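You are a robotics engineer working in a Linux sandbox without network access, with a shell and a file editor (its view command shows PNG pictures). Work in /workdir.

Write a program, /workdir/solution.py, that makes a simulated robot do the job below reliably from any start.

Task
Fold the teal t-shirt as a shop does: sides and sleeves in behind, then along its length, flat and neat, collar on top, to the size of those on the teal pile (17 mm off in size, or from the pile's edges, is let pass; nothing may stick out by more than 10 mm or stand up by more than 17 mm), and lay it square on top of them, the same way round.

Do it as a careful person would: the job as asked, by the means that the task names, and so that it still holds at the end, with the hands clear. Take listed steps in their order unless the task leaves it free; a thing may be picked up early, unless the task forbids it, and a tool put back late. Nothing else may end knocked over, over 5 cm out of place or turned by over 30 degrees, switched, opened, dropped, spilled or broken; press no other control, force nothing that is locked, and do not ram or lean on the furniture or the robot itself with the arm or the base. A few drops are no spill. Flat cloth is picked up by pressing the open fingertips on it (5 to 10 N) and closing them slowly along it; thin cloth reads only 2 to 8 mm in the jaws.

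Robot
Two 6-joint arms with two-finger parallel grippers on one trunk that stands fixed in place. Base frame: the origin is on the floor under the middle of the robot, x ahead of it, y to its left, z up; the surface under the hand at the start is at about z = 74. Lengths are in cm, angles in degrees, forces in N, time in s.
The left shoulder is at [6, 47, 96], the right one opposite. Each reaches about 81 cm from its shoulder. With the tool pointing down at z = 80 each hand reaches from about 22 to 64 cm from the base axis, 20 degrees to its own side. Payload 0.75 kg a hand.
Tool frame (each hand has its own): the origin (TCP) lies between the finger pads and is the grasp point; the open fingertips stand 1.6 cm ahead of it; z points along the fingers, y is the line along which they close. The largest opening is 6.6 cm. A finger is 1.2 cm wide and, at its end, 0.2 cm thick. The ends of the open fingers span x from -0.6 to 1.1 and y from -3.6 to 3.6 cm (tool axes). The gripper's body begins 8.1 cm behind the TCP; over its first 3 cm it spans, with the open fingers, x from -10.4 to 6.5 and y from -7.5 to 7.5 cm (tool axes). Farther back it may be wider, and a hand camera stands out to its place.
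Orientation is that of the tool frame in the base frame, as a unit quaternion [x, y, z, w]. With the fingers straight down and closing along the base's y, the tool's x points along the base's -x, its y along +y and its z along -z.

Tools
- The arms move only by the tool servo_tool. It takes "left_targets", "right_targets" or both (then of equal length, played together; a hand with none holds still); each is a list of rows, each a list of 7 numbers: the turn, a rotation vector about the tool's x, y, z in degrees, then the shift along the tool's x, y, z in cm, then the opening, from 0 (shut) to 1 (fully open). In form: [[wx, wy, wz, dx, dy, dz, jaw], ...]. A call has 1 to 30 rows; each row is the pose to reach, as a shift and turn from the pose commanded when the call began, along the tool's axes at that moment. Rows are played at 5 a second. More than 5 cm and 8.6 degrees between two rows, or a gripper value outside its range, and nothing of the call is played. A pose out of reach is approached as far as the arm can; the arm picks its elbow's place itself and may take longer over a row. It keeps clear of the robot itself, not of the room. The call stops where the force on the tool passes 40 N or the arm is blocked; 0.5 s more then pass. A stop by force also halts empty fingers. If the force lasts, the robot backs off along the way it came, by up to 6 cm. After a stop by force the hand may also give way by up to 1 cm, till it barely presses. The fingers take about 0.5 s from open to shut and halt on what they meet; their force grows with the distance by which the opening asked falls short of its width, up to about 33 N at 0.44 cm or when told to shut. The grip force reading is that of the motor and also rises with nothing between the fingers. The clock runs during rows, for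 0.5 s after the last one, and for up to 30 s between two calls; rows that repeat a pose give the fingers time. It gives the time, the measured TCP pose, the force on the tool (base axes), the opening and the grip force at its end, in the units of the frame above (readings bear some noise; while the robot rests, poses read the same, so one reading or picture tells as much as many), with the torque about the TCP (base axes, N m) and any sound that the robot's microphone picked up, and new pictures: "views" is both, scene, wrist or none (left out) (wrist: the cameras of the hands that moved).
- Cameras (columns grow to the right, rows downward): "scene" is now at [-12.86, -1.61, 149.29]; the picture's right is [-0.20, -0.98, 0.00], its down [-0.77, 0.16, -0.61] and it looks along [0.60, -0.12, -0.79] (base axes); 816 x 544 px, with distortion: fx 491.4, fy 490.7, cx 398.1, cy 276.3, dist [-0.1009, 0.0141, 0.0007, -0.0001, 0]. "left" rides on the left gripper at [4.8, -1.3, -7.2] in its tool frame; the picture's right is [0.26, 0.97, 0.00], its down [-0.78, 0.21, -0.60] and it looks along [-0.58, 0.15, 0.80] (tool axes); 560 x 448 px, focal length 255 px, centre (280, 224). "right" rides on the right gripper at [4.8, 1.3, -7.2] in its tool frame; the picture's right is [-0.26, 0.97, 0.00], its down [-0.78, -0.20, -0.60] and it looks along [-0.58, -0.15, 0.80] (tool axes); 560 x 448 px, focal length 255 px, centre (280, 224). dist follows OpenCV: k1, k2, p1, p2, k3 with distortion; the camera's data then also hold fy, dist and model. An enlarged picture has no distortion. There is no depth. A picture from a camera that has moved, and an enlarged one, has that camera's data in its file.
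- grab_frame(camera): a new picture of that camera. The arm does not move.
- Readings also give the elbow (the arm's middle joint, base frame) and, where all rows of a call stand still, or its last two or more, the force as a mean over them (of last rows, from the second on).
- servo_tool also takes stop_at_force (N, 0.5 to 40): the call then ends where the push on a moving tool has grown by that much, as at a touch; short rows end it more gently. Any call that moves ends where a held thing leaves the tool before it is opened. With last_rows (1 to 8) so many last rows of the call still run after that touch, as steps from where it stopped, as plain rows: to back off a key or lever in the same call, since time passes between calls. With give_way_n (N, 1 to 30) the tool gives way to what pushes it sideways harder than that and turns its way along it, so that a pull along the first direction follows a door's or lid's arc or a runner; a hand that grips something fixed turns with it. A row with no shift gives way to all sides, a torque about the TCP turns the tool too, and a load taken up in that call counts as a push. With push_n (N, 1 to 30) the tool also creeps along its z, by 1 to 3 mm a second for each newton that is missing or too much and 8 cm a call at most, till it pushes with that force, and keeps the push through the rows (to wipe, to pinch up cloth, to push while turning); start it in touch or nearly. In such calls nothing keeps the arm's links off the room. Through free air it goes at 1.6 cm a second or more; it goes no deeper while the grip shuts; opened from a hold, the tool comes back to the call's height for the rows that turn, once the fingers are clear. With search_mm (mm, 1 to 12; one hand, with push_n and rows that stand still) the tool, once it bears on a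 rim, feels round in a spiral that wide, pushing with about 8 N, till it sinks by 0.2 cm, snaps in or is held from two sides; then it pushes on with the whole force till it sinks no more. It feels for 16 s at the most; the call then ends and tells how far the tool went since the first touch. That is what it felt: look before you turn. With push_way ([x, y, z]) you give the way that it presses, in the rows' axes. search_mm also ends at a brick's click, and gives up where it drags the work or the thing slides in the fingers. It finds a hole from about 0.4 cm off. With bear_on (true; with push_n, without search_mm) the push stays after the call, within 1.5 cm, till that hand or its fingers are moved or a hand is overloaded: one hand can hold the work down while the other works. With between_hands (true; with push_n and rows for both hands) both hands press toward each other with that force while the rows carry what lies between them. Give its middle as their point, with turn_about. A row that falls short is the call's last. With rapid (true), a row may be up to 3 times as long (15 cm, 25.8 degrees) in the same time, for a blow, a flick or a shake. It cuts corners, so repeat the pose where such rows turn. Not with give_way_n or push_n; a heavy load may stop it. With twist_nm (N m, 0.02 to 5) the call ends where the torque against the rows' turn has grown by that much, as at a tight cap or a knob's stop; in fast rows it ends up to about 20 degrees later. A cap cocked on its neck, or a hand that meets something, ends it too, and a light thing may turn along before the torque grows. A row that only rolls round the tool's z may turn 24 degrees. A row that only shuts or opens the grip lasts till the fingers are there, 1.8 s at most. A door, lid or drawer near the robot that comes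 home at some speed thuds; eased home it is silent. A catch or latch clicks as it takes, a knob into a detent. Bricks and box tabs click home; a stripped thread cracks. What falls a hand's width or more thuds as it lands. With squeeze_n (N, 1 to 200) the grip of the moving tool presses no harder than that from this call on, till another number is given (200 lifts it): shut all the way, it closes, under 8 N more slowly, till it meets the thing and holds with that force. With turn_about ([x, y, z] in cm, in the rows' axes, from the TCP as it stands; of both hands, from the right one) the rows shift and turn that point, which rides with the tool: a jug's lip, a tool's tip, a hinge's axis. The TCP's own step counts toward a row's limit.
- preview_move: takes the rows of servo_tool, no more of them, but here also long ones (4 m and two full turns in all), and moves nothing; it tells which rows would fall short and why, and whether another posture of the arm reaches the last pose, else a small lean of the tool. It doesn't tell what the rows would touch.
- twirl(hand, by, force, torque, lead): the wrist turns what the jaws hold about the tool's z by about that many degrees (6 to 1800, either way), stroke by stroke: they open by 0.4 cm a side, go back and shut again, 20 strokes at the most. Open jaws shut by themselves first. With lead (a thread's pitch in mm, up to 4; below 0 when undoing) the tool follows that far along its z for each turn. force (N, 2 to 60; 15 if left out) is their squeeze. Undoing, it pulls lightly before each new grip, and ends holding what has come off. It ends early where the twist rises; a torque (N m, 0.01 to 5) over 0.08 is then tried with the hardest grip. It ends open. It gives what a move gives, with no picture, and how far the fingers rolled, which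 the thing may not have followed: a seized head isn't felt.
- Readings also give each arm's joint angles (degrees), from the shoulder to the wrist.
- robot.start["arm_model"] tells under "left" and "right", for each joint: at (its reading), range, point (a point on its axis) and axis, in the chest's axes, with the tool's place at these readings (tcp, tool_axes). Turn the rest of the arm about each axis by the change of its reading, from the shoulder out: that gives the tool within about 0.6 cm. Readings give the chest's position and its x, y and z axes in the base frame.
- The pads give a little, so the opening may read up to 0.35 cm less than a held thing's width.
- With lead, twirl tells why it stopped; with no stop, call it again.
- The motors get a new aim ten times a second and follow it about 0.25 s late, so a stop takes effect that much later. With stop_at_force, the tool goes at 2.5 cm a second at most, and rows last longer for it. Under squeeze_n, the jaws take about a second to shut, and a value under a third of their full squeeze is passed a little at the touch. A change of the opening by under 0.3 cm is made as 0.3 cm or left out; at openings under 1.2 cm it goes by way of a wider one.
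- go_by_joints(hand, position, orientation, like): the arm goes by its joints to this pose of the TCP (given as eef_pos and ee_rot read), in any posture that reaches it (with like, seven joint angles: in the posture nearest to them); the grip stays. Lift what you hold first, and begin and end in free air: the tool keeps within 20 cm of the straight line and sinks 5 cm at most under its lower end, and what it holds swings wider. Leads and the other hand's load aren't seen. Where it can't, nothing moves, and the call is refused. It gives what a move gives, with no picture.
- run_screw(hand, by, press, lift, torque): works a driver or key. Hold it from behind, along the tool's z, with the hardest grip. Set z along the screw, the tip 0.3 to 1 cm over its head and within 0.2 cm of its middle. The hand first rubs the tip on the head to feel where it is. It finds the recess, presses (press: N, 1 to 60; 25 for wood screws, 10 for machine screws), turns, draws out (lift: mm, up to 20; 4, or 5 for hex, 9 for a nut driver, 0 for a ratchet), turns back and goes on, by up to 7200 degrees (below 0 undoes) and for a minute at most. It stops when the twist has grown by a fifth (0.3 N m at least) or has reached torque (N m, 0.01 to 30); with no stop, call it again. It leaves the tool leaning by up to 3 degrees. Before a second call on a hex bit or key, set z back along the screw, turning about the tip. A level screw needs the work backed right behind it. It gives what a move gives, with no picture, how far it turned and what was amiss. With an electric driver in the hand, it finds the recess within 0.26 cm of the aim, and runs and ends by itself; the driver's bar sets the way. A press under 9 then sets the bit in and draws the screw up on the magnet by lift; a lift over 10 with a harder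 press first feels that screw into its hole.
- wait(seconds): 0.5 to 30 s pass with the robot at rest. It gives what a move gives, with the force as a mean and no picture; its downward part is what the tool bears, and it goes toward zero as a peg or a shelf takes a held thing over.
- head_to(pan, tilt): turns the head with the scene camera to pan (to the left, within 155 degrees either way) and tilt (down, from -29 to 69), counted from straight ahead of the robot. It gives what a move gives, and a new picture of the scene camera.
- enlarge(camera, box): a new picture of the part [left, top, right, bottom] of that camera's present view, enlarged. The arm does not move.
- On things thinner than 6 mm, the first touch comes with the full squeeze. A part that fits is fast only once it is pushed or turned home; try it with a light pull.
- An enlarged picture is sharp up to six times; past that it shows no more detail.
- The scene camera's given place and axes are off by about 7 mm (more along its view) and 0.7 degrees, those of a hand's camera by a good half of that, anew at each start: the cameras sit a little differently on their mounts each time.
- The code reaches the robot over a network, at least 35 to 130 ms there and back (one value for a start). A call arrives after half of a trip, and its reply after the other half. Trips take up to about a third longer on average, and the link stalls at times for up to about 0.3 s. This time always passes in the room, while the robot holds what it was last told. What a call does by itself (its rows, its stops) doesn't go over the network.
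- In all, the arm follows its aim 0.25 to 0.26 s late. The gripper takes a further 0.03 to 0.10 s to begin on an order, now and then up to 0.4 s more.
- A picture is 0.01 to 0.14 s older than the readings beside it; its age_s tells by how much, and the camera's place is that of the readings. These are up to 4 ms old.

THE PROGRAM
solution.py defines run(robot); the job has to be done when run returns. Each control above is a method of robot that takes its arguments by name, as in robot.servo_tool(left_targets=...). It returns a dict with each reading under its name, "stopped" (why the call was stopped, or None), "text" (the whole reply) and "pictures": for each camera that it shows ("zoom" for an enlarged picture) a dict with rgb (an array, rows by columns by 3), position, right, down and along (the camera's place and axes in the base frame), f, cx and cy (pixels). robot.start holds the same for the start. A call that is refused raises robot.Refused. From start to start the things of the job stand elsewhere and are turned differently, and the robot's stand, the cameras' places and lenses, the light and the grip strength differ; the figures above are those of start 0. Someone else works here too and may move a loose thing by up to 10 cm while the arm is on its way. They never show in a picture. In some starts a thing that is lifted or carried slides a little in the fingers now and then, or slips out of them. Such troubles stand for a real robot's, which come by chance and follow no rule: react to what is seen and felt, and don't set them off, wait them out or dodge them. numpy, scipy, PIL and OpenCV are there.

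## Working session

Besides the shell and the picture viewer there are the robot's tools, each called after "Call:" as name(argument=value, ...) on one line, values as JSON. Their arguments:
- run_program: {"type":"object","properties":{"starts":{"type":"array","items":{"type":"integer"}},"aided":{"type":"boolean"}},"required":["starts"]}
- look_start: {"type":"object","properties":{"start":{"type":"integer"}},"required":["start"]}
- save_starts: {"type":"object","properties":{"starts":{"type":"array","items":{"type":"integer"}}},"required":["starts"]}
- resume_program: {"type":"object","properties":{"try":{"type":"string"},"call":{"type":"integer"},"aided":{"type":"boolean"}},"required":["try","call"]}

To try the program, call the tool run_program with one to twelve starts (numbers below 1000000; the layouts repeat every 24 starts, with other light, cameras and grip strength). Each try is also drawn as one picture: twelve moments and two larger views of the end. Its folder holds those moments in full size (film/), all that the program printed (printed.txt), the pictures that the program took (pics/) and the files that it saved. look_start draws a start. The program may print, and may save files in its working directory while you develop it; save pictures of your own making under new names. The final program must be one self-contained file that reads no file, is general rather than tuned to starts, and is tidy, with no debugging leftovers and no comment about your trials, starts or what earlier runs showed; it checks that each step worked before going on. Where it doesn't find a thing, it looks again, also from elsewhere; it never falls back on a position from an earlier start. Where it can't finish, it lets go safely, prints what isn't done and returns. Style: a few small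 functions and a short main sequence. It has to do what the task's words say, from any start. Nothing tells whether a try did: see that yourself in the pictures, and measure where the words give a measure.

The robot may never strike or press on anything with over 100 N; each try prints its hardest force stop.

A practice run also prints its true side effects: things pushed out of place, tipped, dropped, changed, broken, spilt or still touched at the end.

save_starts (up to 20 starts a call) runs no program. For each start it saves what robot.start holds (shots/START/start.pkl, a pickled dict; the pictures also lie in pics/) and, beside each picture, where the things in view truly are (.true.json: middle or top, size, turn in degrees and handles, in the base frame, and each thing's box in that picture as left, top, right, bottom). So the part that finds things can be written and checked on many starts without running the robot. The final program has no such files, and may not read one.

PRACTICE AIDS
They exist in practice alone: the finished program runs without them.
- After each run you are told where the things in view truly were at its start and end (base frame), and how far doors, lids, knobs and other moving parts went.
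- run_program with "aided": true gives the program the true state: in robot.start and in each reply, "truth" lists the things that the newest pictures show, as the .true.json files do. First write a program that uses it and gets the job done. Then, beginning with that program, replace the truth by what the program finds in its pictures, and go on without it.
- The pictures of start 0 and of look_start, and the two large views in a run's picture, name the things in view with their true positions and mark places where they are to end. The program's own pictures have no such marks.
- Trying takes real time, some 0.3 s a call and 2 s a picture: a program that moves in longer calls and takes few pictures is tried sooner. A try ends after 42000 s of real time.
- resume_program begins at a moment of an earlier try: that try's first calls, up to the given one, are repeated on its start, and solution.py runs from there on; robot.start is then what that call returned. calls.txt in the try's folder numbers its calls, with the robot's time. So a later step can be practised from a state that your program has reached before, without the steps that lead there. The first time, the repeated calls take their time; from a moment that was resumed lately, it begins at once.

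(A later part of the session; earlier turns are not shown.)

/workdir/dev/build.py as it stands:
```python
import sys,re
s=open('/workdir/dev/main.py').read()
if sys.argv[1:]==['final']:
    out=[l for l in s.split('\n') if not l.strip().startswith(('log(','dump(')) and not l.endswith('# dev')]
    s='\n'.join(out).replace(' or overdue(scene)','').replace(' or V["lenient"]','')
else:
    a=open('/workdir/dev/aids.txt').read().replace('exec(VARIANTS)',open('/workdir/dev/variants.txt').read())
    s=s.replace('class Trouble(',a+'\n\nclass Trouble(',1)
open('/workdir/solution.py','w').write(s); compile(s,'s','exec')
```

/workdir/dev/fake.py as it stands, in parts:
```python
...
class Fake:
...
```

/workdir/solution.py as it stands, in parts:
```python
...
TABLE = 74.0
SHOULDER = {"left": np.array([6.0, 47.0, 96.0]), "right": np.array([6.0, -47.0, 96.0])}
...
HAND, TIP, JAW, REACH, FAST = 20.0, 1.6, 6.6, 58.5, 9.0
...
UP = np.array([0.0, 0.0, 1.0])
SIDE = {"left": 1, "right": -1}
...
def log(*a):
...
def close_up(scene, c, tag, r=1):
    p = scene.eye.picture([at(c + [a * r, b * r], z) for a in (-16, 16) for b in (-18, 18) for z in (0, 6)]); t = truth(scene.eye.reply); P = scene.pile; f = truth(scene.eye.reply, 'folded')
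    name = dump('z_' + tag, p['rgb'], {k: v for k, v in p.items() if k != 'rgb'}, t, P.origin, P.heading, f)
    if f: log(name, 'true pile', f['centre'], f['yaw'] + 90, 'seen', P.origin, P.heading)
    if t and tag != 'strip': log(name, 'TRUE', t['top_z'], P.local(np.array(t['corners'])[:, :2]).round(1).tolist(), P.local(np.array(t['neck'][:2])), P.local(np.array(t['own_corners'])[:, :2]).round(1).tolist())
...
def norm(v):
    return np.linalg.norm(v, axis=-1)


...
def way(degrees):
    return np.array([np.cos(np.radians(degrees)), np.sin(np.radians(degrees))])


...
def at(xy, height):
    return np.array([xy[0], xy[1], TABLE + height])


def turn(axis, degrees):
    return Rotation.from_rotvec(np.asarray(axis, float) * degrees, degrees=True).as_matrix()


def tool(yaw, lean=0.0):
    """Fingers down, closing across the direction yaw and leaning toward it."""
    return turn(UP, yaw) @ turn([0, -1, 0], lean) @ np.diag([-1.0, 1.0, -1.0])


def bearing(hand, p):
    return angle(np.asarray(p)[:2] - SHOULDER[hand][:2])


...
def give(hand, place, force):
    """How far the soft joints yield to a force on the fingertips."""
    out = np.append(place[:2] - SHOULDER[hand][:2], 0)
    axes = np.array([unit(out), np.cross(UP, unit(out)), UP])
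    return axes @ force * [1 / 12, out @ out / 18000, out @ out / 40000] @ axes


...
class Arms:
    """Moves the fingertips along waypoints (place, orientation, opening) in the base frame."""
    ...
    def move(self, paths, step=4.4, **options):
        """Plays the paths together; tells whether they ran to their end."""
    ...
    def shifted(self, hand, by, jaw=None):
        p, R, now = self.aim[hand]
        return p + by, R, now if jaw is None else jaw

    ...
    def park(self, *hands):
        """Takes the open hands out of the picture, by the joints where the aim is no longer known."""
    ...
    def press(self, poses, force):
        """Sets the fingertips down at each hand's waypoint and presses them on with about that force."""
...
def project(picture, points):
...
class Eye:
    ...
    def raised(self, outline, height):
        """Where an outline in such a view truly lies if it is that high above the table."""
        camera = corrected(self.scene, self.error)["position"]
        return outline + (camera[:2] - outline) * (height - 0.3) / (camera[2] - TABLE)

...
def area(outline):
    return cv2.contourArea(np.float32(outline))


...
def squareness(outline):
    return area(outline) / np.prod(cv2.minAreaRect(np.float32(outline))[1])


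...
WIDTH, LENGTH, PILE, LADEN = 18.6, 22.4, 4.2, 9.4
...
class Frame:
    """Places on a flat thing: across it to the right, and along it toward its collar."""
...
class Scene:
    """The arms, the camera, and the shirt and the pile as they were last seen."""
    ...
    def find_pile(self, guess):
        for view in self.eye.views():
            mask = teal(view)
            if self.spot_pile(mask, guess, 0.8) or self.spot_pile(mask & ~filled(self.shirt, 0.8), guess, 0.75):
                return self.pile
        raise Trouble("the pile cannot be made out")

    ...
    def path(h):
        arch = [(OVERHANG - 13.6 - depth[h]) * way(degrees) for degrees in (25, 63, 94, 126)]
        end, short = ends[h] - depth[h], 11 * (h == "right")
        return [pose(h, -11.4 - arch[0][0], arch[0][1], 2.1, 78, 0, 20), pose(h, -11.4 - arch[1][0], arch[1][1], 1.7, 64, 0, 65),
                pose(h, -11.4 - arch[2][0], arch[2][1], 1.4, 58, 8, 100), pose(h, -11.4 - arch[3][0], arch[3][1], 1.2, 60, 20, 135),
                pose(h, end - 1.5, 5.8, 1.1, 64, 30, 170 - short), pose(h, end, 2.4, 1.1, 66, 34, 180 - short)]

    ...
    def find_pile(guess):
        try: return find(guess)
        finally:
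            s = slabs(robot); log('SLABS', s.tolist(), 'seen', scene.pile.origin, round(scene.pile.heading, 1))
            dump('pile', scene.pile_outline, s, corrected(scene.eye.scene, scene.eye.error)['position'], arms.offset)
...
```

```bash
cd /workdir; cat > dev/t_twist.txt <<'E'


def twirl_pile(scene, force, spin, radius, level, steps=6, opening=1.0):
    arms, pile = scene.arms, scene.pile
    yaw = bearing("right", pile.origin) - spin / 2
    lean = max(0, (norm(pile.origin - SHOULDER["right"][:2]) - 54))
    spot = pile.origin - lean * way(bearing("right", pile.origin))
    arms.press({"right": (at(spot, PILE), tool(yaw), opening)}, force)
    depth, tilt = arms.aim["right"][0][2] - TABLE, np.eye(3)
    def adjust():
        nonlocal depth, tilt
        F, T, R = arms.reply["right_ft_force"], arms.reply["right_ft_torque"], arms.aim["right"][1]
        T = 100 * T - np.cross(TIP * R[:, 2], F)
        lever = T @ R[:, 0] / max(F[2], 5)
        log("   lever %.1f F %.0f Tz %.0f" % (lever, F[2], T[2]), Rotation.from_matrix(tilt).as_rotvec(degrees=True))
        if level: tilt = turn(R[:, 0], np.clip(0.6 * lever, -1.8, 1.8)) @ tilt
        depth -= 0.6 * np.clip(force - F[2], -8, 8) * give("right", arms.aim["right"][0], UP)[2]
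    for _ in range(2 * level):
        adjust(); arms.move({"right": [(at(spot, depth), tilt @ tool(yaw), opening)]})
    for k in range(steps):
        adjust()
        ts = (k + np.array([1, 2, 3]) / 3) / steps
        ok = arms.move({"right": [(at(spot + radius * (way(90 + 360 * t) - way(90)), depth), tilt @ tool(yaw + spin * t), opening) for t in ts]}, step=2)
        if not ok: log("STOP"); break
    adjust()
    arms.move({"right": [arms.shifted("right", 7 * UP)]}); arms.park("right")
    scene.pile = Frame(pile.origin, pile.heading + spin * 0.6)
    now = scene.find_pile(scene.pile)
    log("TWIST", force, spin, radius, level, "got %.0f" % (now.heading - pile.heading), "shift", now.origin - pile.origin, "area %.0f %.2f" % (area(scene.eye.raised(scene.pile_outline, 2.1)), squareness(scene.pile_outline)))


def run(robot):
    arms = Arms(robot); arms.park(*SIDE); scene = Scene(robot, arms)
    try:
        for force, spin, radius, level in ((12, -40, 4, 0), (12, 40, 4, 1), (18, -40, 4, 1), (18, 60, 4, 1), (18, -60, 3, 1), (18, 40, 4, 0)):
            twirl_pile(scene, force, spin, radius, level)
        close_up(scene, scene.pile.origin, 'end', .9)
    except Trouble as t:
        log('TROUBLE', t); print(t)
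E
python3 dev/build.py; cat dev/t_twist.txt >> solution.py; python3 -c "compile(open('/workdir/solution.py').read(),'s','exec')"
```

```text
(no output)
```

Call:
run_program(starts=[2,3,9,10,16,17,19,21], aided=true)

```text
start 2: the program crashed; ended at 42 s after 27 calls; force stops 0; side effects: te pile is still touched; picture: runs/029_start2/film.png
truly, at the start (base frame, cm): teal t-shirt middle [42.7, 12.5, 76.2], its own corners (two of the hem, then the upper outer ends) [[37.2, 12.4, 74.3], [43.4, 12.9, 74.2], [43.3, 5.5, 74.1], [43.3, 24.8, 74.2]], the middle of its top edge [48.4, 13.9, 74.2], 22% lying open; folded teal t-shirt middle [39.5, -22.3, 77.1], turned -96.0 degrees; folded teal t-shirt middle [40.5, -22.6, 75.0], turned -99.0 degrees
truly, at the end (base frame, cm): teal t-shirt middle [42.7, 12.5, 76.2], its own corners (two of the hem, then the upper outer ends) [[37.2, 12.4, 74.3], [43.4, 12.9, 74.2], [43.3, 5.5, 74.1], [43.3, 24.8, 74.2]], the middle of its top edge [48.4, 13.9, 74.2], 22% lying open; folded teal t-shirt middle [39.5, -22.3, 76.8], turned -96.0 degrees; folded teal t-shirt middle [40.5, -22.6, 75.0], turned -99.0 degrees
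Traceback (most recent call last):
  File "solution.py", line 1126, in run
    twirl_pile(scene, force, spin, radius, level)
    ~~~~~~~~~~^^^^^^^^^^^^^^^^^^^^^^^^^^^^^^^^^^^
  File "solution.py", line 1111, in twirl_pile
    adjust()
    ~~~~~~^^
  File "solution.py", line 1103, in adjust
    T = 100 * T - np.cross(TIP * R[:, 2], F)
        ~~~~~~~~^~~~~~~~~~~~~~~~~~~~~~~~~~~~
ValueError: operands could not be broadcast together with shapes (300,) (3,)

start 3: the program crashed; ended at 39 s after 27 calls; force stops 0; side effects: te pile is still touched; picture: runs/029_start3/film.png
truly, at the start (base frame, cm): teal t-shirt middle [47.7, -2.3, 76.2], its own corners (two of the hem, then the upper outer ends) [[43.9, -6.3, 74.3], [47.9, -1.6, 74.2], [53.1, -6.8, 74.1], [39.4, 6.7, 74.1]], the middle of its top edge [50.7, 2.7, 74.2], 22% lying open; folded teal t-shirt middle [48.8, -43.0, 77.1], turned -111.0 degrees; folded teal t-shirt middle [49.7, -42.6, 75.0], turned -114.0 degrees
truly, at the end (base frame, cm): teal t-shirt middle [47.7, -2.3, 76.2], its own corners (two of the hem, then the upper outer ends) [[43.9, -6.3, 74.3], [47.9, -1.6, 74.2], [53.1, -6.8, 74.1], [39.4, 6.7, 74.1]], the middle of its top edge [50.7, 2.7, 74.2], 22% lying open; folded teal t-shirt middle [48.8, -42.9, 76.7], turned -111.0 degrees; folded teal t-shirt middle [49.7, -42.6, 75.0], turned -114.0 degrees; brown carton right bottom flap middle [27.8, 85.0, 74.5], turned to -0.0 degrees (shut 90.0, open 0.0); brown carton back bottom flap middle [27.4, 88.0, 75.1], turned to 0.0 degrees (shut 90.0, open 0.0)
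truly, parts that move: brown carton right bottom flap turns from 90 (shut) to 0 (open) degrees: -0 at the start, -0 to -0 on the way, -0 at the end; brown carton right wall turns from 90 (shut) to 0 (open) degrees: 2 at the start, 2 to 2 on the way, 2 at the end; brown carton back bottom flap turns from 90 (shut) to 0 (open) degrees: 0 at the start, 0 to 0 on the way, 0 at the end
Traceback (most recent call last):
  File "solution.py", line 1126, in run
    twirl_pile(scene, force, spin, radius, level)
    ~~~~~~~~~~^^^^^^^^^^^^^^^^^^^^^^^^^^^^^^^^^^^
  File "solution.py", line 1111, in twirl_pile
    adjust()
    ~~~~~~^^
  File "solution.py", line 1103, in adjust
    T = 100 * T - np.cross(TIP * R[:, 2], F)
        ~~~~~~~~^~~~~~~~~~~~~~~~~~~~~~~~~~~~
ValueError: operands could not be broadcast together with shapes (300,) (3,)

start 9: the program crashed; ended at 42 s after 28 calls; force stops 0; side effects: te pile is still touched; picture: runs/029_start9/film.png
truly, at the start (base frame, cm): teal t-shirt middle [56.1, 6.5, 76.2], its own corners (two of the hem, then the upper outer ends) [[51.3, 3.7, 74.3], [56.4, 7.1, 74.2], [60.0, 0.7, 74.1], [50.5, 17.5, 74.1]], the middle of its top edge [60.3, 10.5, 74.2], 22% lying open; folded teal t-shirt middle [43.0, -29.7, 77.1], turned -59.0 degrees; folded teal t-shirt middle [43.6, -29.2, 75.0], turned -62.0 degrees
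truly, at the end (base frame, cm): teal t-shirt middle [56.1, 6.5, 76.2], its own corners (two of the hem, then the upper outer ends) [[51.3, 3.7, 74.3], [56.4, 7.1, 74.2], [60.0, 0.7, 74.1], [50.5, 17.5, 74.1]], the middle of its top edge [60.3, 10.5, 74.2], 22% lying open; folded teal t-shirt middle [43.1, -29.7, 76.8], turned -59.0 degrees; folded teal t-shirt middle [43.6, -29.2, 75.0], turned -62.0 degrees
Traceback (most recent call last):
  File "solution.py", line 1126, in run
    twirl_pile(scene, force, spin, radius, level)
    ~~~~~~~~~~^^^^^^^^^^^^^^^^^^^^^^^^^^^^^^^^^^^
  File "solution.py", line 1111, in twirl_pile
    adjust()
    ~~~~~~^^
  File "solution.py", line 1103, in adjust
    T = 100 * T - np.cross(TIP * R[:, 2], F)
        ~~~~~~~~^~~~~~~~~~~~~~~~~~~~~~~~~~~~
ValueError: operands could not be broadcast together with shapes (300,) (3,)

start 10: the program crashed; ended at 40 s after 27 calls; force stops 0; side effects: te pile is still touched; picture: runs/029_start10/film.png
truly, at the start (base frame, cm): teal t-shirt middle [48.7, 13.7, 76.2], its own corners (two of the hem, then the upper outer ends) [[44.2, 10.4, 74.3], [49.0, 14.4, 74.2], [53.2, 8.3, 74.1], [42.0, 24.1, 74.2]], the middle of its top edge [52.5, 18.1, 74.2], 22% lying open; folded teal t-shirt middle [52.2, -20.1, 77.1], turned -104.0 degrees; folded teal t-shirt middle [53.1, -20.2, 75.0], turned -106.0 degrees
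truly, at the end (base frame, cm): teal t-shirt middle [48.7, 13.7, 76.2], its own corners (two of the hem, then the upper outer ends) [[44.2, 10.4, 74.3], [49.0, 14.4, 74.2], [53.2, 8.3, 74.1], [42.0, 24.1, 74.2]], the middle of its top edge [52.5, 18.1, 74.2], 22% lying open; folded teal t-shirt middle [52.2, -20.1, 76.7], turned -104.0 degrees; folded teal t-shirt middle [53.1, -20.1, 75.0], turned -106.0 degrees
Traceback (most recent call last):
  File "solution.py", line 1126, in run
    twirl_pile(scene, force, spin, radius, level)
    ~~~~~~~~~~^^^^^^^^^^^^^^^^^^^^^^^^^^^^^^^^^^^
  File "solution.py", line 1111, in twirl_pile
    adjust()
    ~~~~~~^^
  File "solution.py", line 1103, in adjust
    T = 100 * T - np.cross(TIP * R[:, 2], F)
        ~~~~~~~~^~~~~~~~~~~~~~~~~~~~~~~~~~~~
ValueError: operands could not be broadcast together with shapes (300,) (3,)

start 16: the program crashed; ended at 42 s after 27 calls; force stops 0; side effects: te pile is still touched; picture: runs/029_start16/film.png
truly, at the start (base frame, cm): teal t-shirt middle [42.4, 6.3, 76.2], its own corners (two of the hem, then the upper outer ends) [[37.3, 4.2, 74.3], [42.9, 6.8, 74.2], [45.4, -0.1, 74.1], [38.6, 18.0, 74.1]], the middle of its top edge [47.2, 9.6, 74.2], 22% lying open; folded teal t-shirt middle [40.8, -31.3, 77.1], turned -84.0 degrees; folded teal t-shirt middle [42.0, -30.4, 75.0], turned -86.0 degrees
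truly, at the end (base frame, cm): teal t-shirt middle [42.4, 6.3, 76.2], its own corners (two of the hem, then the upper outer ends) [[37.3, 4.2, 74.3], [42.9, 6.8, 74.2], [45.4, -0.1, 74.1], [38.6, 18.0, 74.1]], the middle of its top edge [47.2, 9.6, 74.2], 22% lying open; folded teal t-shirt middle [40.9, -31.3, 76.8], turned -84.0 degrees; folded teal t-shirt middle [42.0, -30.4, 75.0], turned -86.0 degrees
Traceback (most recent call last):
  File "solution.py", line 1126, in run
    twirl_pile(scene, force, spin, radius, level)
    ~~~~~~~~~~^^^^^^^^^^^^^^^^^^^^^^^^^^^^^^^^^^^
  File "solution.py", line 1111, in twirl_pile
    adjust()
    ~~~~~~^^
  File "solution.py", line 1103, in adjust
    T = 100 * T - np.cross(TIP * R[:, 2], F)
        ~~~~~~~~^~~~~~~~~~~~~~~~~~~~~~~~~~~~
ValueError: operands could not be broadcast together with shapes (300,) (3,)

start 17: the program crashed; ended at 41 s after 27 calls; force stops 0; side effects: te pile is still touched; picture: runs/029_start17/film.png
truly, at the start (base frame, cm): teal t-shirt middle [46.7, 12.3, 76.2], its own corners (two of the hem, then the upper outer ends) [[41.4, 10.7, 74.3], [47.2, 12.8, 74.2], [49.1, 5.7, 74.1], [44.0, 24.3, 74.1]], the middle of its top edge [51.8, 15.1, 74.2], 22% lying open; folded teal t-shirt middle [47.5, -25.6, 77.1], turned -104.0 degrees; folded teal t-shirt middle [48.5, -25.6, 75.0], turned -107.0 degrees
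truly, at the end (base frame, cm): teal t-shirt middle [46.7, 12.3, 76.2], its own corners (two of the hem, then the upper outer ends) [[41.4, 10.7, 74.3], [47.2, 12.8, 74.2], [49.1, 5.7, 74.1], [44.0, 24.3, 74.1]], the middle of its top edge [51.8, 15.1, 74.2], 22% lying open; folded teal t-shirt middle [47.5, -25.6, 76.8], turned -104.0 degrees; folded teal t-shirt middle [48.5, -25.6, 75.0], turned -107.0 degrees
Traceback (most recent call last):
  File "solution.py", line 1126, in run
    twirl_pile(scene, force, spin, radius, level)
    ~~~~~~~~~~^^^^^^^^^^^^^^^^^^^^^^^^^^^^^^^^^^^
  File "solution.py", line 1111, in twirl_pile
    adjust()
    ~~~~~~^^
  File "solution.py", line 1103, in adjust
    T = 100 * T - np.cross(TIP * R[:, 2], F)
        ~~~~~~~~^~~~~~~~~~~~~~~~~~~~~~~~~~~~
ValueError: operands could not be broadcast together with shapes (300,) (3,)

start 19: the program crashed; ended at 41 s after 27 calls; force stops 0; side effects: te pile is still touched; picture: runs/029_start19/film.png
truly, at the start (base frame, cm): teal t-shirt middle [51.6, 6.7, 76.2], its own corners (two of the hem, then the upper outer ends) [[47.0, 3.5, 74.3], [51.9, 7.4, 74.2], [56.0, 1.3, 74.1], [45.1, 17.2, 74.2]], the middle of its top edge [55.4, 11.0, 74.2], 22% lying open; folded teal t-shirt middle [43.9, -29.7, 77.1], turned -101.0 degrees; folded teal t-shirt middle [44.9, -29.9, 75.0], turned -103.0 degrees
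truly, at the end (base frame, cm): teal t-shirt middle [51.6, 6.7, 76.2], its own corners (two of the hem, then the upper outer ends) [[47.0, 3.5, 74.3], [51.9, 7.4, 74.2], [56.0, 1.3, 74.1], [45.1, 17.2, 74.2]], the middle of its top edge [55.4, 11.0, 74.2], 22% lying open; folded teal t-shirt middle [44.0, -29.7, 76.8], turned -101.0 degrees; folded teal t-shirt middle [44.9, -29.9, 75.0], turned -103.0 degrees
Traceback (most recent call last):
  File "solution.py", line 1126, in run
    twirl_pile(scene, force, spin, radius, level)
    ~~~~~~~~~~^^^^^^^^^^^^^^^^^^^^^^^^^^^^^^^^^^^
  File "solution.py", line 1111, in twirl_pile
    adjust()
    ~~~~~~^^
  File "solution.py", line 1103, in adjust
    T = 100 * T - np.cross(TIP * R[:, 2], F)
        ~~~~~~~~^~~~~~~~~~~~~~~~~~~~~~~~~~~~
ValueError: operands could not be broadcast together with shapes (300,) (3,)

start 21: the program crashed; ended at 41 s after 28 calls; force stops 0; side effects: te pile is still touched; picture: runs/029_start21/film.png
truly, at the start (base frame, cm): teal t-shirt middle [45.4, -3.2, 76.2], its own corners (two of the hem, then the upper outer ends) [[40.5, -5.8, 74.3], [45.8, -2.6, 74.2], [49.0, -9.3, 74.1], [40.5, 8.0, 74.2]], the middle of its top edge [49.8, 0.5, 74.2], 22% lying open; folded teal t-shirt middle [42.4, -45.6, 77.1], turned -118.0 degrees; folded teal t-shirt middle [43.3, -45.2, 75.0], turned -121.0 degrees
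truly, at the end (base frame, cm): teal t-shirt middle [45.4, -3.2, 76.2], its own corners (two of the hem, then the upper outer ends) [[40.5, -5.8, 74.3], [45.8, -2.6, 74.2], [49.0, -9.3, 74.1], [40.5, 8.0, 74.2]], the middle of its top edge [49.8, 0.5, 74.2], 22% lying open; folded teal t-shirt middle [42.4, -45.6, 76.8], turned -118.0 degrees; folded teal t-shirt middle [43.3, -45.2, 75.0], turned -120.0 degrees; brown carton right bottom flap middle [22.8, 85.0, 74.5], turned to -0.0 degrees (shut 90.0, open 0.0); brown carton right wall middle [31.5, 85.0, 74.5], turned to 2.0 degrees (shut 90.0, open 0.0); brown carton back bottom flap middle [22.4, 88.0, 75.1], turned to 0.0 degrees (shut 90.0, open 0.0)
truly, parts that move: brown carton right bottom flap turns from 90 (shut) to 0 (open) degrees: -0 at the start, -0 to -0 on the way, -0 at the end; brown carton right wall turns from 90 (shut) to 0 (open) degrees: 2 at the start, 2 to 2 on the way, 2 at the end; brown carton back bottom flap turns from 90 (shut) to 0 (open) degrees: 0 at the start, 0 to 0 on the way, 0 at the end
Traceback (most recent call last):
  File "solution.py", line 1126, in run
    twirl_pile(scene, force, spin, radius, level)
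    ~~~~~~~~~~^^^^^^^^^^^^^^^^^^^^^^^^^^^^^^^^^^^
  File "solution.py", line 1111, in twirl_pile
    adjust()
    ~~~~~~^^
  File "solution.py", line 1103, in adjust
    T = 100 * T - np.cross(TIP * R[:, 2], F)
        ~~~~~~~~^~~~~~~~~~~~~~~~~~~~~~~~~~~~
ValueError: operands could not be broadcast together with shapes (300,) (3,)
```

```bash
cd /workdir; sed -i 's/T = 100 \* T - np.cross/T = 100 * np.array(T) - np.cross/' dev/t_twist.txt; python3 dev/build.py; cat dev/t_twist.txt >> solution.py; cat dev/dry.py | head -60; cat dev/fake.py | head -70
```

```text
import sys,os,numpy as np,pickle,re,inspect,cv2,glob
n=int(sys.argv[1]); os.makedirs(f'/workdir/tmp/dry_start{n}',exist_ok=True); os.chdir(f'/workdir/tmp/dry_start{n}'); sys.path[:0]=['/workdir','/workdir/dev']
import solution as S,fake
from solution import *
S.find_fingers=lambda p,t,R: (1,*project(p,t)); S.close_up=lambda *a:0; S.dump=lambda t,*a:t
SRC=sys.argv[3] if len(sys.argv)>3 else '015_start50'
def ld(k): f=glob.glob(f'/workdir/runs/{SRC}/??_{k}.pkl')[0]; return cv2.imread(f[:-3]+'png')[...,::-1],pickle.load(open(f,'rb'))[0]
FOLDED=np.array([(0,-1.15),(2.8,-.75),(4.95,0),(5.8,-.9),(8.85,-1.9),(9,-21.8),(0,-21.8)]); CAM=np.array([-12.,0,149])
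r=fake.Fake(n%24); W={'pile':Frame((54.7,-14.6),-28) if n%2 else Frame((41.6,-35),20),'flat':0,'spread':0,'top':4.2}
rng=np.random.default_rng(n); push=S.push_pile
def push_pile(a,p,q):
    F=push(a,p,q); W['pile']=Frame(F.origin+rng.normal(0,.6,2),F.heading+rng.normal(0,2)); return F
S.push_pile=push_pile
def views(eye):
    st=[f.function for f in inspect.stack()]; im=np.full((740,1360,3),180,'u1'); src=None; F=None
    if 'fold_shirt' not in st and 'slide_pile' not in st: k='start'
    elif 'make_room' in st: k='cigar' if W.get('cig') else 'start'; W['cig']=1
    elif 'spread' in st: k=['held','diag'][W['spread']%2]; W['spread']+=1
    elif 'fold_sides' in st: k=['flip','oneside','strip'][min(W['flat'],2)]; W['flat']+=1
    else: k='strip'
    v,o=ld(k)
    if k=='strip' and 'fold_sides' not in st:
        s=Strip(o,85); P=W['pile']; F=Frame(STATION(.3,-17-s.length),90)
        if 'draw_hem_onto_pile' in st: F=Frame(P(0,-45),P.heading+180)
        if 'fold_collar_over' in st: F=Frame(P(0,-S.OVERHANG),P.heading+180)
        o=F(s.local)
        if 'line_up' in st or 'draw_hem_onto_pile' in st or 'fold_collar_over' in st: im[filled(o)]=(40,130,125)
        else: W['top']=7.5
    else: m=filled(o,.5); im[m]=v[m]
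    for z in np.linspace(0,W['top'],8):
        p=W['pile'](.94*(along(FOLDED,.2)[0]+[0,10.9])); im[filled(CAM[:2]+(p-CAM[:2])*74.7/(75-z))]=(40,130,125)
    eye.reply={}; yield im
S.Eye.views=views
def hook(name,top):
    f=getattr(S,name)
    def g(*a): r.box=W['pile']; r.top=top; f(*a); r.box=None
    setattr(S,name,g)
hook('draw_hem_onto_pile',4.5); hook('fold_collar_over',6.3); hook('pat_fold',6.3)
for h in SHOULDER: r.r[h+'_ft_force']=[0,0,9]
S.ATTEMPTS=1; S.run(r); L=open('log.txt').read().split('\n'); k=[i for i,l in enumerate(L) if sys.argv[2] in l][0]
print('\n'.join(re.sub(r' e\[.*?\]| [FT]\[.*?\]| g\d+','',l)[:170] for l in L[k:] if 'pile?' not in l))

import pickle,numpy as np,cv2,ik
from scipy.spatial.transform import Rotation as Ro
SH={'left':np.array([6,47,96.]),'right':np.array([6,-47,96.])}
class Fake:
    class Refused(Exception): pass
    def __init__(s,n=0):
        s.start=pickle.load(open(f'/workdir/shots/{n}/start.pkl','rb')); s.r=dict(s.start); s.r['text']=''; s.r['stopped']=None
    box=None; top=6.3
    prev={'left':None,'right':None}
    def go_by_joints(s,hand,position,orientation):
        s.r=dict(s.r); s.r[hand+'_eef_pos']=position; s.r[hand+'_ee_rot']=orientation; return s.r
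    def check(s,k):
        n=len(k.get('left_targets') or k.get('right_targets')); worst={}
        for i in range(n):
            B={}
            for h in SH:
                p=np.array(s.r[h+'_eef_pos']); R=Ro.from_quat(s.r[h+'_ee_rot']); w=k[h+'_targets'][i] if h+'_targets' in k else [0]*7
                q=p+R.apply(w[3:6]); Q=(R*Ro.from_rotvec(w[:3],degrees=True)).as_matrix(); old=s.prev[h]; j,e,wr=ik.joints(h,q,Q,old); s.prev[h]=j; P,r=B[h]=ik.arm(h,q,Q,e,wr)
                pl=(np.hypot(np.maximum(P[:,0]-19.3,0),np.maximum(P[:,2]-80,0))-r).min(); tb=(P[:,2]-r).min()-74
                if pl<2.3: worst[h+' PLATE']=min(round(pl,1),worst.get(h+' PLATE',9))
                if s.box is not None:
                    l=np.abs(s.box.local(P[:,:2]))-[9.5,11.5]; c=(np.sqrt((np.maximum(l,0)**2).sum(1)+np.maximum(P[:,2]-74-s.top,0)**2)-r)[r>1.3].min()
                    if c<2.5: worst[h+' PILE']=min(round(c,1),worst.get(h+' PILE',9))
                if tb<1: worst[h+' TABLE']=round(tb,1)
                if abs(j[0])>172 or abs(j[2])>172 or not -103<j[1]<124: worst[h+' JOINT']=j.round()
                if old is not None and np.abs(j-old).max()>45: worst[h+' JUMP']=(j-old).round()
            g=(np.linalg.norm(B['left'][0][:,None]-B['right'][0],axis=2)-B['left'][1][:,None]-B['right'][1]).min()
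            if g<1: worst['GAP']=min(round(g,1),worst.get('GAP',9))
        return ' '.join(f'!!{a} {b}' for a,b in worst.items())
    def servo_tool(s,**k):
        r=dict(s.r); n=0; r['text']=s.check(k)
        for h in SH:
            rows=k.get(h+'_targets')
            if rows is None: continue
            assert 1<=len(rows)<=30 and n in (0,len(rows)); n=len(rows)
            p=np.array(r[h+'_eef_pos']); R=Ro.from_quat(r[h+'_ee_rot']); lp,lR=p,R
            for w in rows:
                q=p+R.apply(w[3:6]); Q=R*Ro.from_rotvec(w[:3],degrees=True); m=3 if k.get('rapid') else 1
                assert np.linalg.norm(q-lp)<=5*m,('step',np.linalg.norm(q-lp)); assert np.degrees((lR.inv()*Q).magnitude())<=8.6*m,'turn'
                assert np.linalg.norm(q-20*Q.as_matrix()[:,2]-SH[h])<58.7,'reach'; assert 0<=w[6]<=1
                lp,lR=q,Q
            r[h+'_eef_pos']=list(lp); r[h+'_ee_rot']=list(lR.as_quat()); r[h+'_opening']=max(.3,6.6*w[6])
        r['time']+=n*.2+.5; s.r=r; return r
    def head_to(s,**k): return s.r
    def grab_frame(s,**k): return s.r
    def wait(s,**k): return s.r
    def enlarge(s,camera,box): return dict(s.r,pictures={'zoom':s.start['pictures'][camera]})
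```

```bash
cd /workdir; cat > dev/dry0.py <<'E'
import sys,os,numpy as np
n=int(sys.argv[1]); os.makedirs(f'/workdir/tmp/dry_start{n}',exist_ok=True); os.chdir(f'/workdir/tmp/dry_start{n}'); sys.path[:0]=['/workdir','/workdir/dev']
import solution as S,fake
from solution import *
S.find_fingers=lambda p,t,R: (1,*project(p,t)); S.close_up=lambda *a:0; S.dump=lambda t,*a:t
r=fake.Fake(n%24)
for h in SHOULDER: r.r[h+'_ft_force']=[0,0,15]
S.run(r); print(open('log.txt').read()[-2500:])
E
python3 dev/dry0.py 10 | cut -c1-180
```

```text
 r [ 52.3 -25.1   1.2] e[ 0.  0. -0.] lean0 F[ 0  0 15] T[-0.01  0.02 -0.03] o6.60 g0 
[1|106]    lever 0.0 F 15 Tz -3 [ 0.11  0.17 -0.  ]
  t=106.7 | r [ 52.3 -22.1   1.1] e[ 0.  0. -0.] lean0 F[ 0  0 15] T[-0.01  0.02 -0.03] o6.60 g0 
[1|107]    lever 0.0 F 15 Tz -3 [ 0.1   0.17 -0.  ]
  t=107.8 | r [ 49.7 -20.6   0.9] e[ 0.  0. -0.] lean0 F[ 0  0 15] T[-0.01  0.02 -0.03] o6.60 g0 
[1|108]    lever 0.1 F 15 Tz -3 [0.08 0.16 0.  ]
  t=108.7 | r [ 49.7 -20.6   7.9] e[ 0.  0. -0.] lean0 F[ 0  0 15] T[-0.01  0.02 -0.03] o6.60 g0 
  t=111.0 | r [ 24. -64.  38.] e[ 0.  0. -0.] lean0 F[ 0  0 15] T[-0.01  0.02 -0.03] o6.60 g0 
[2|111]   pile? [ 49.72 -20.62] [-14.51 353.16   0.83]
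[2|111] TWIST 18 -60 3 1 got 0 shift [0. 0.] area 353 0.83
  t=113.3 | r [ 49.7 -20.6  12.2] e[ 0.  0. -0.] lean0 F[ 0  0 15] T[-0.01  0.02 -0.03] o6.60 g0 
  t=114.4 | r [ 49.7 -20.6   6. ] e[ 0.  0. -0.] lean0 F[ 0  0 15] T[-0.01  0.02 -0.03] o6.60 g0 
  t=115.3 | r [ 49.7 -20.6   3. ] e[0. 0. 0.] lean0 F[ 0  0 15] T[-0.01  0.02 -0.03] o6.60 g0 
  t=116.0 | r [ 49.7 -20.6   2.6] e[0. 0. 0.] lean0 F[ 0  0 15] T[-0.01  0.02 -0.03] o6.60 g0 
  t=116.7 | r [ 49.7 -20.6   2.2] e[0. 0. 0.] lean0 F[ 0  0 15] T[-0.01  0.02 -0.03] o6.60 g0 
  t=117.4 | r [ 49.7 -20.6   1.8] e[0. 0. 0.] lean0 F[ 0  0 15] T[-0.01  0.02 -0.03] o6.60 g0 
[2|117]    lever 0.0 F 15 Tz -3 [0. 0. 0.]
  t=118.5 | r [ 46.3 -22.6   1.7] e[0. 0. 0.] lean0 F[ 0  0 15] T[-0.01  0.02 -0.03] o6.60 g0 
[2|118]    lever 0.0 F 15 Tz -3 [0. 0. 0.]
  t=119.6 | r [ 46.3 -26.6   1.6] e[0. 0. 0.] lean0 F[ 0  0 15] T[-0.01  0.02 -0.03] o6.60 g0 
[2|120]    lever 0.0 F 15 Tz -3 [0. 0. 0.]
  t=120.7 | r [ 49.7 -28.6   1.5] e[0. 0. 0.] lean0 F[ 0  0 15] T[-0.01  0.02 -0.03] o6.60 g0 
[2|121]    lever -0.0 F 15 Tz -3 [0. 0. 0.]
  t=121.8 | r [ 53.2 -26.6   1.4] e[0. 0. 0.] lean0 F[ 0  0 15] T[-0.01  0.02 -0.03] o6.60 g0 
[2|122]    lever -0.0 F 15 Tz -3 [0. 0. 0.]
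  t=122.9 | r [ 53.2 -22.6   1.3] e[0. 0. 0.] lean0 F[ 0  0 15] T[-0.01  0.02 -0.03] o6.60 g0 
[2|123]    lever -0.0 F 15 Tz -3 [0. 0. 0.]
  t=124.0 | r [ 49.7 -20.6   1.2] e[0. 0. 0.] lean0 F[ 0  0 15] T[-0.01  0.02 -0.03] o6.60 g0 
[2|124]    lever -0.1 F 15 Tz -3 [0. 0. 0.]
  t=124.9 | r [ 49.7 -20.6   8.2] e[ 0.  0. -0.] lean0 F[ 0  0 15] T[-0.01  0.02 -0.03] o6.60 g0 
  t=127.4 | r [ 24. -64.  38.] e[ 0.  0. -0.] lean0 F[ 0  0 15] T[-0.01  0.02 -0.03] o6.60 g0 
[2|127]   pile? [ 49.72 -20.62] [-14.51 353.16   0.83]
[2|127] TWIST 18 40 4 0 got 0 shift [0. 0.] area 353 0.83
```

Call:
run_program(starts=[2,3,9,10,16,17,19,21], aided=true)

```text
start 2: the program ran to its end; ended at 148 s after 112 calls; force stops 0; side effects: none; picture: runs/030_start2/film.png
truly, at the start (base frame, cm): teal t-shirt middle [42.7, 12.5, 76.2], its own corners (two of the hem, then the upper outer ends) [[37.2, 12.4, 74.3], [43.4, 12.9, 74.2], [43.3, 5.5, 74.1], [43.3, 24.8, 74.2]], the middle of its top edge [48.4, 13.9, 74.2], 22% lying open; folded teal t-shirt middle [39.5, -22.3, 77.1], turned -96.0 degrees; folded teal t-shirt middle [40.5, -22.6, 75.0], turned -99.0 degrees
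truly, at the end (base frame, cm): teal t-shirt middle [42.7, 12.5, 76.2], its own corners (two of the hem, then the upper outer ends) [[37.2, 12.4, 74.3], [43.4, 12.9, 74.2], [43.3, 5.5, 74.1], [43.3, 24.8, 74.2]], the middle of its top edge [48.4, 13.9, 74.2], 22% lying open

start 3: the program ran to its end; ended at 133 s after 113 calls; force stops 0; side effects: none; picture: runs/030_start3/film.png
truly, at the start (base frame, cm): teal t-shirt middle [47.7, -2.3, 76.2], its own corners (two of the hem, then the upper outer ends) [[43.9, -6.3, 74.3], [47.9, -1.6, 74.2], [53.1, -6.8, 74.1], [39.4, 6.7, 74.1]], the middle of its top edge [50.7, 2.7, 74.2], 22% lying open; folded teal t-shirt middle [48.8, -43.0, 77.1], turned -111.0 degrees; folded teal t-shirt middle [49.7, -42.6, 75.0], turned -114.0 degrees
truly, at the end (base frame, cm): teal t-shirt middle [47.7, -2.3, 76.2], its own corners (two of the hem, then the upper outer ends) [[43.9, -6.3, 74.3], [47.9, -1.6, 74.2], [53.1, -6.8, 74.1], [39.4, 6.7, 74.1]], the middle of its top edge [50.7, 2.7, 74.2], 22% lying open; brown carton right bottom flap middle [27.8, 85.0, 74.5], turned to -0.0 degrees (shut 90.0, open 0.0); brown carton back bottom flap middle [27.4, 88.0, 75.1], turned to 0.0 degrees (shut 90.0, open 0.0)
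truly, parts that move: brown carton right bottom flap turns from 90 (shut) to 0 (open) degrees: -0 at the start, -0 to -0 on the way, -0 at the end; brown carton right wall turns from 90 (shut) to 0 (open) degrees: 2 at the start, 2 to 2 on the way, 2 at the end; brown carton back bottom flap turns from 90 (shut) to 0 (open) degrees: 0 at the start, 0 to 0 on the way, 0 at the end

start 9: the program ran to its end; ended at 147 s after 114 calls; force stops 0; side effects: none; picture: runs/030_start9/film.png
truly, at the start (base frame, cm): teal t-shirt middle [56.1, 6.5, 76.2], its own corners (two of the hem, then the upper outer ends) [[51.3, 3.7, 74.3], [56.4, 7.1, 74.2], [60.0, 0.7, 74.1], [50.5, 17.5, 74.1]], the middle of its top edge [60.3, 10.5, 74.2], 22% lying open; folded teal t-shirt middle [43.0, -29.7, 77.1], turned -59.0 degrees; folded teal t-shirt middle [43.6, -29.2, 75.0], turned -62.0 degrees
truly, at the end (base frame, cm): teal t-shirt middle [56.1, 6.5, 76.2], its own corners (two of the hem, then the upper outer ends) [[51.3, 3.7, 74.3], [56.4, 7.1, 74.2], [60.0, 0.7, 74.1], [50.5, 17.5, 74.1]], the middle of its top edge [60.3, 10.5, 74.2], 22% lying open

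start 10: the program ran to its end; ended at 141 s after 111 calls; force stops 0; side effects: none; picture: runs/030_start10/film.png
truly, at the start (base frame, cm): teal t-shirt middle [48.7, 13.7, 76.2], its own corners (two of the hem, then the upper outer ends) [[44.2, 10.4, 74.3], [49.0, 14.4, 74.2], [53.2, 8.3, 74.1], [42.0, 24.1, 74.2]], the middle of its top edge [52.5, 18.1, 74.2], 22% lying open; folded teal t-shirt middle [52.2, -20.1, 77.1], turned -104.0 degrees; folded teal t-shirt middle [53.1, -20.2, 75.0], turned -106.0 degrees
truly, at the end (base frame, cm): teal t-shirt middle [48.7, 13.7, 76.2], its own corners (two of the hem, then the upper outer ends) [[44.2, 10.4, 74.3], [49.0, 14.4, 74.2], [53.2, 8.3, 74.1], [42.0, 24.1, 74.2]], the middle of its top edge [52.5, 18.1, 74.2], 22% lying open

start 16: the program ran to its end; ended at 147 s after 115 calls; force stops 1, the hardest at 40 N; side effects: none; picture: runs/030_start16/film.png
truly, at the start (base frame, cm): teal t-shirt middle [42.4, 6.3, 76.2], its own corners (two of the hem, then the upper outer ends) [[37.3, 4.2, 74.3], [42.9, 6.8, 74.2], [45.4, -0.1, 74.1], [38.6, 18.0, 74.1]], the middle of its top edge [47.2, 9.6, 74.2], 22% lying open; folded teal t-shirt middle [40.8, -31.3, 77.1], turned -84.0 degrees; folded teal t-shirt middle [42.0, -30.4, 75.0], turned -86.0 degrees
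truly, at the end (base frame, cm): teal t-shirt middle [42.4, 6.3, 76.2], its own corners (two of the hem, then the upper outer ends) [[37.3, 4.2, 74.3], [42.9, 6.8, 74.2], [45.4, -0.1, 74.1], [38.6, 18.0, 74.1]], the middle of its top edge [47.2, 9.6, 74.2], 22% lying open

start 17: the program ran to its end; ended at 144 s after 112 calls; force stops 1, the hardest at 40 N; side effects: none; picture: runs/030_start17/film.png
truly, at the start (base frame, cm): teal t-shirt middle [46.7, 12.3, 76.2], its own corners (two of the hem, then the upper outer ends) [[41.4, 10.7, 74.3], [47.2, 12.8, 74.2], [49.1, 5.7, 74.1], [44.0, 24.3, 74.1]], the middle of its top edge [51.8, 15.1, 74.2], 22% lying open; folded teal t-shirt middle [47.5, -25.6, 77.1], turned -104.0 degrees; folded teal t-shirt middle [48.5, -25.6, 75.0], turned -107.0 degrees
truly, at the end (base frame, cm): teal t-shirt middle [46.7, 12.3, 76.2], its own corners (two of the hem, then the upper outer ends) [[41.4, 10.7, 74.3], [47.2, 12.8, 74.2], [49.1, 5.7, 74.1], [44.0, 24.3, 74.1]], the middle of its top edge [51.8, 15.1, 74.2], 22% lying open

start 19: the program ran to its end; ended at 141 s after 112 calls; force stops 1, the hardest at 40 N; side effects: te pile was pushed out of place; picture: runs/030_start19/film.png
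truly, at the start (base frame, cm): teal t-shirt middle [51.6, 6.7, 76.2], its own corners (two of the hem, then the upper outer ends) [[47.0, 3.5, 74.3], [51.9, 7.4, 74.2], [56.0, 1.3, 74.1], [45.1, 17.2, 74.2]], the middle of its top edge [55.4, 11.0, 74.2], 22% lying open; folded teal t-shirt middle [43.9, -29.7, 77.1], turned -101.0 degrees; folded teal t-shirt middle [44.9, -29.9, 75.0], turned -103.0 degrees
truly, at the end (base frame, cm): teal t-shirt middle [51.6, 6.7, 76.2], its own corners (two of the hem, then the upper outer ends) [[47.0, 3.5, 74.3], [51.9, 7.4, 74.2], [56.0, 1.3, 74.1], [45.1, 17.2, 74.2]], the middle of its top edge [55.4, 11.0, 74.2], 22% lying open

start 21: the program ran to its end; ended at 139 s after 115 calls; force stops 1, the hardest at 40 N; side effects: none; picture: runs/030_start21/film.png
truly, at the start (base frame, cm): teal t-shirt middle [45.4, -3.2, 76.2], its own corners (two of the hem, then the upper outer ends) [[40.5, -5.8, 74.3], [45.8, -2.6, 74.2], [49.0, -9.3, 74.1], [40.5, 8.0, 74.2]], the middle of its top edge [49.8, 0.5, 74.2], 22% lying open; folded teal t-shirt middle [42.4, -45.6, 77.1], turned -118.0 degrees; folded teal t-shirt middle [43.3, -45.2, 75.0], turned -121.0 degrees
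truly, at the end (base frame, cm): teal t-shirt middle [45.4, -3.2, 76.2], its own corners (two of the hem, then the upper outer ends) [[40.5, -5.8, 74.3], [45.8, -2.6, 74.2], [49.0, -9.3, 74.1], [40.5, 8.0, 74.2]], the middle of its top edge [49.8, 0.5, 74.2], 22% lying open; brown carton right bottom flap middle [22.8, 85.0, 74.5], turned to -0.0 degrees (shut 90.0, open 0.0); brown carton right wall middle [31.5, 85.0, 74.5], turned to 2.0 degrees (shut 90.0, open 0.0); brown carton back bottom flap middle [22.4, 88.0, 75.1], turned to 0.0 degrees (shut 90.0, open 0.0)
truly, parts that move: brown carton right bottom flap turns from 90 (shut) to 0 (open) degrees: -0 at the start, -0 to -0 on the way, -0 at the end; brown carton right wall turns from 90 (shut) to 0 (open) degrees: 2 at the start, 2 to 2 on the way, 2 at the end; brown carton back bottom flap turns from 90 (shut) to 0 (open) degrees: 0 at the start, 0 to 0 on the way, 0 at the end
```

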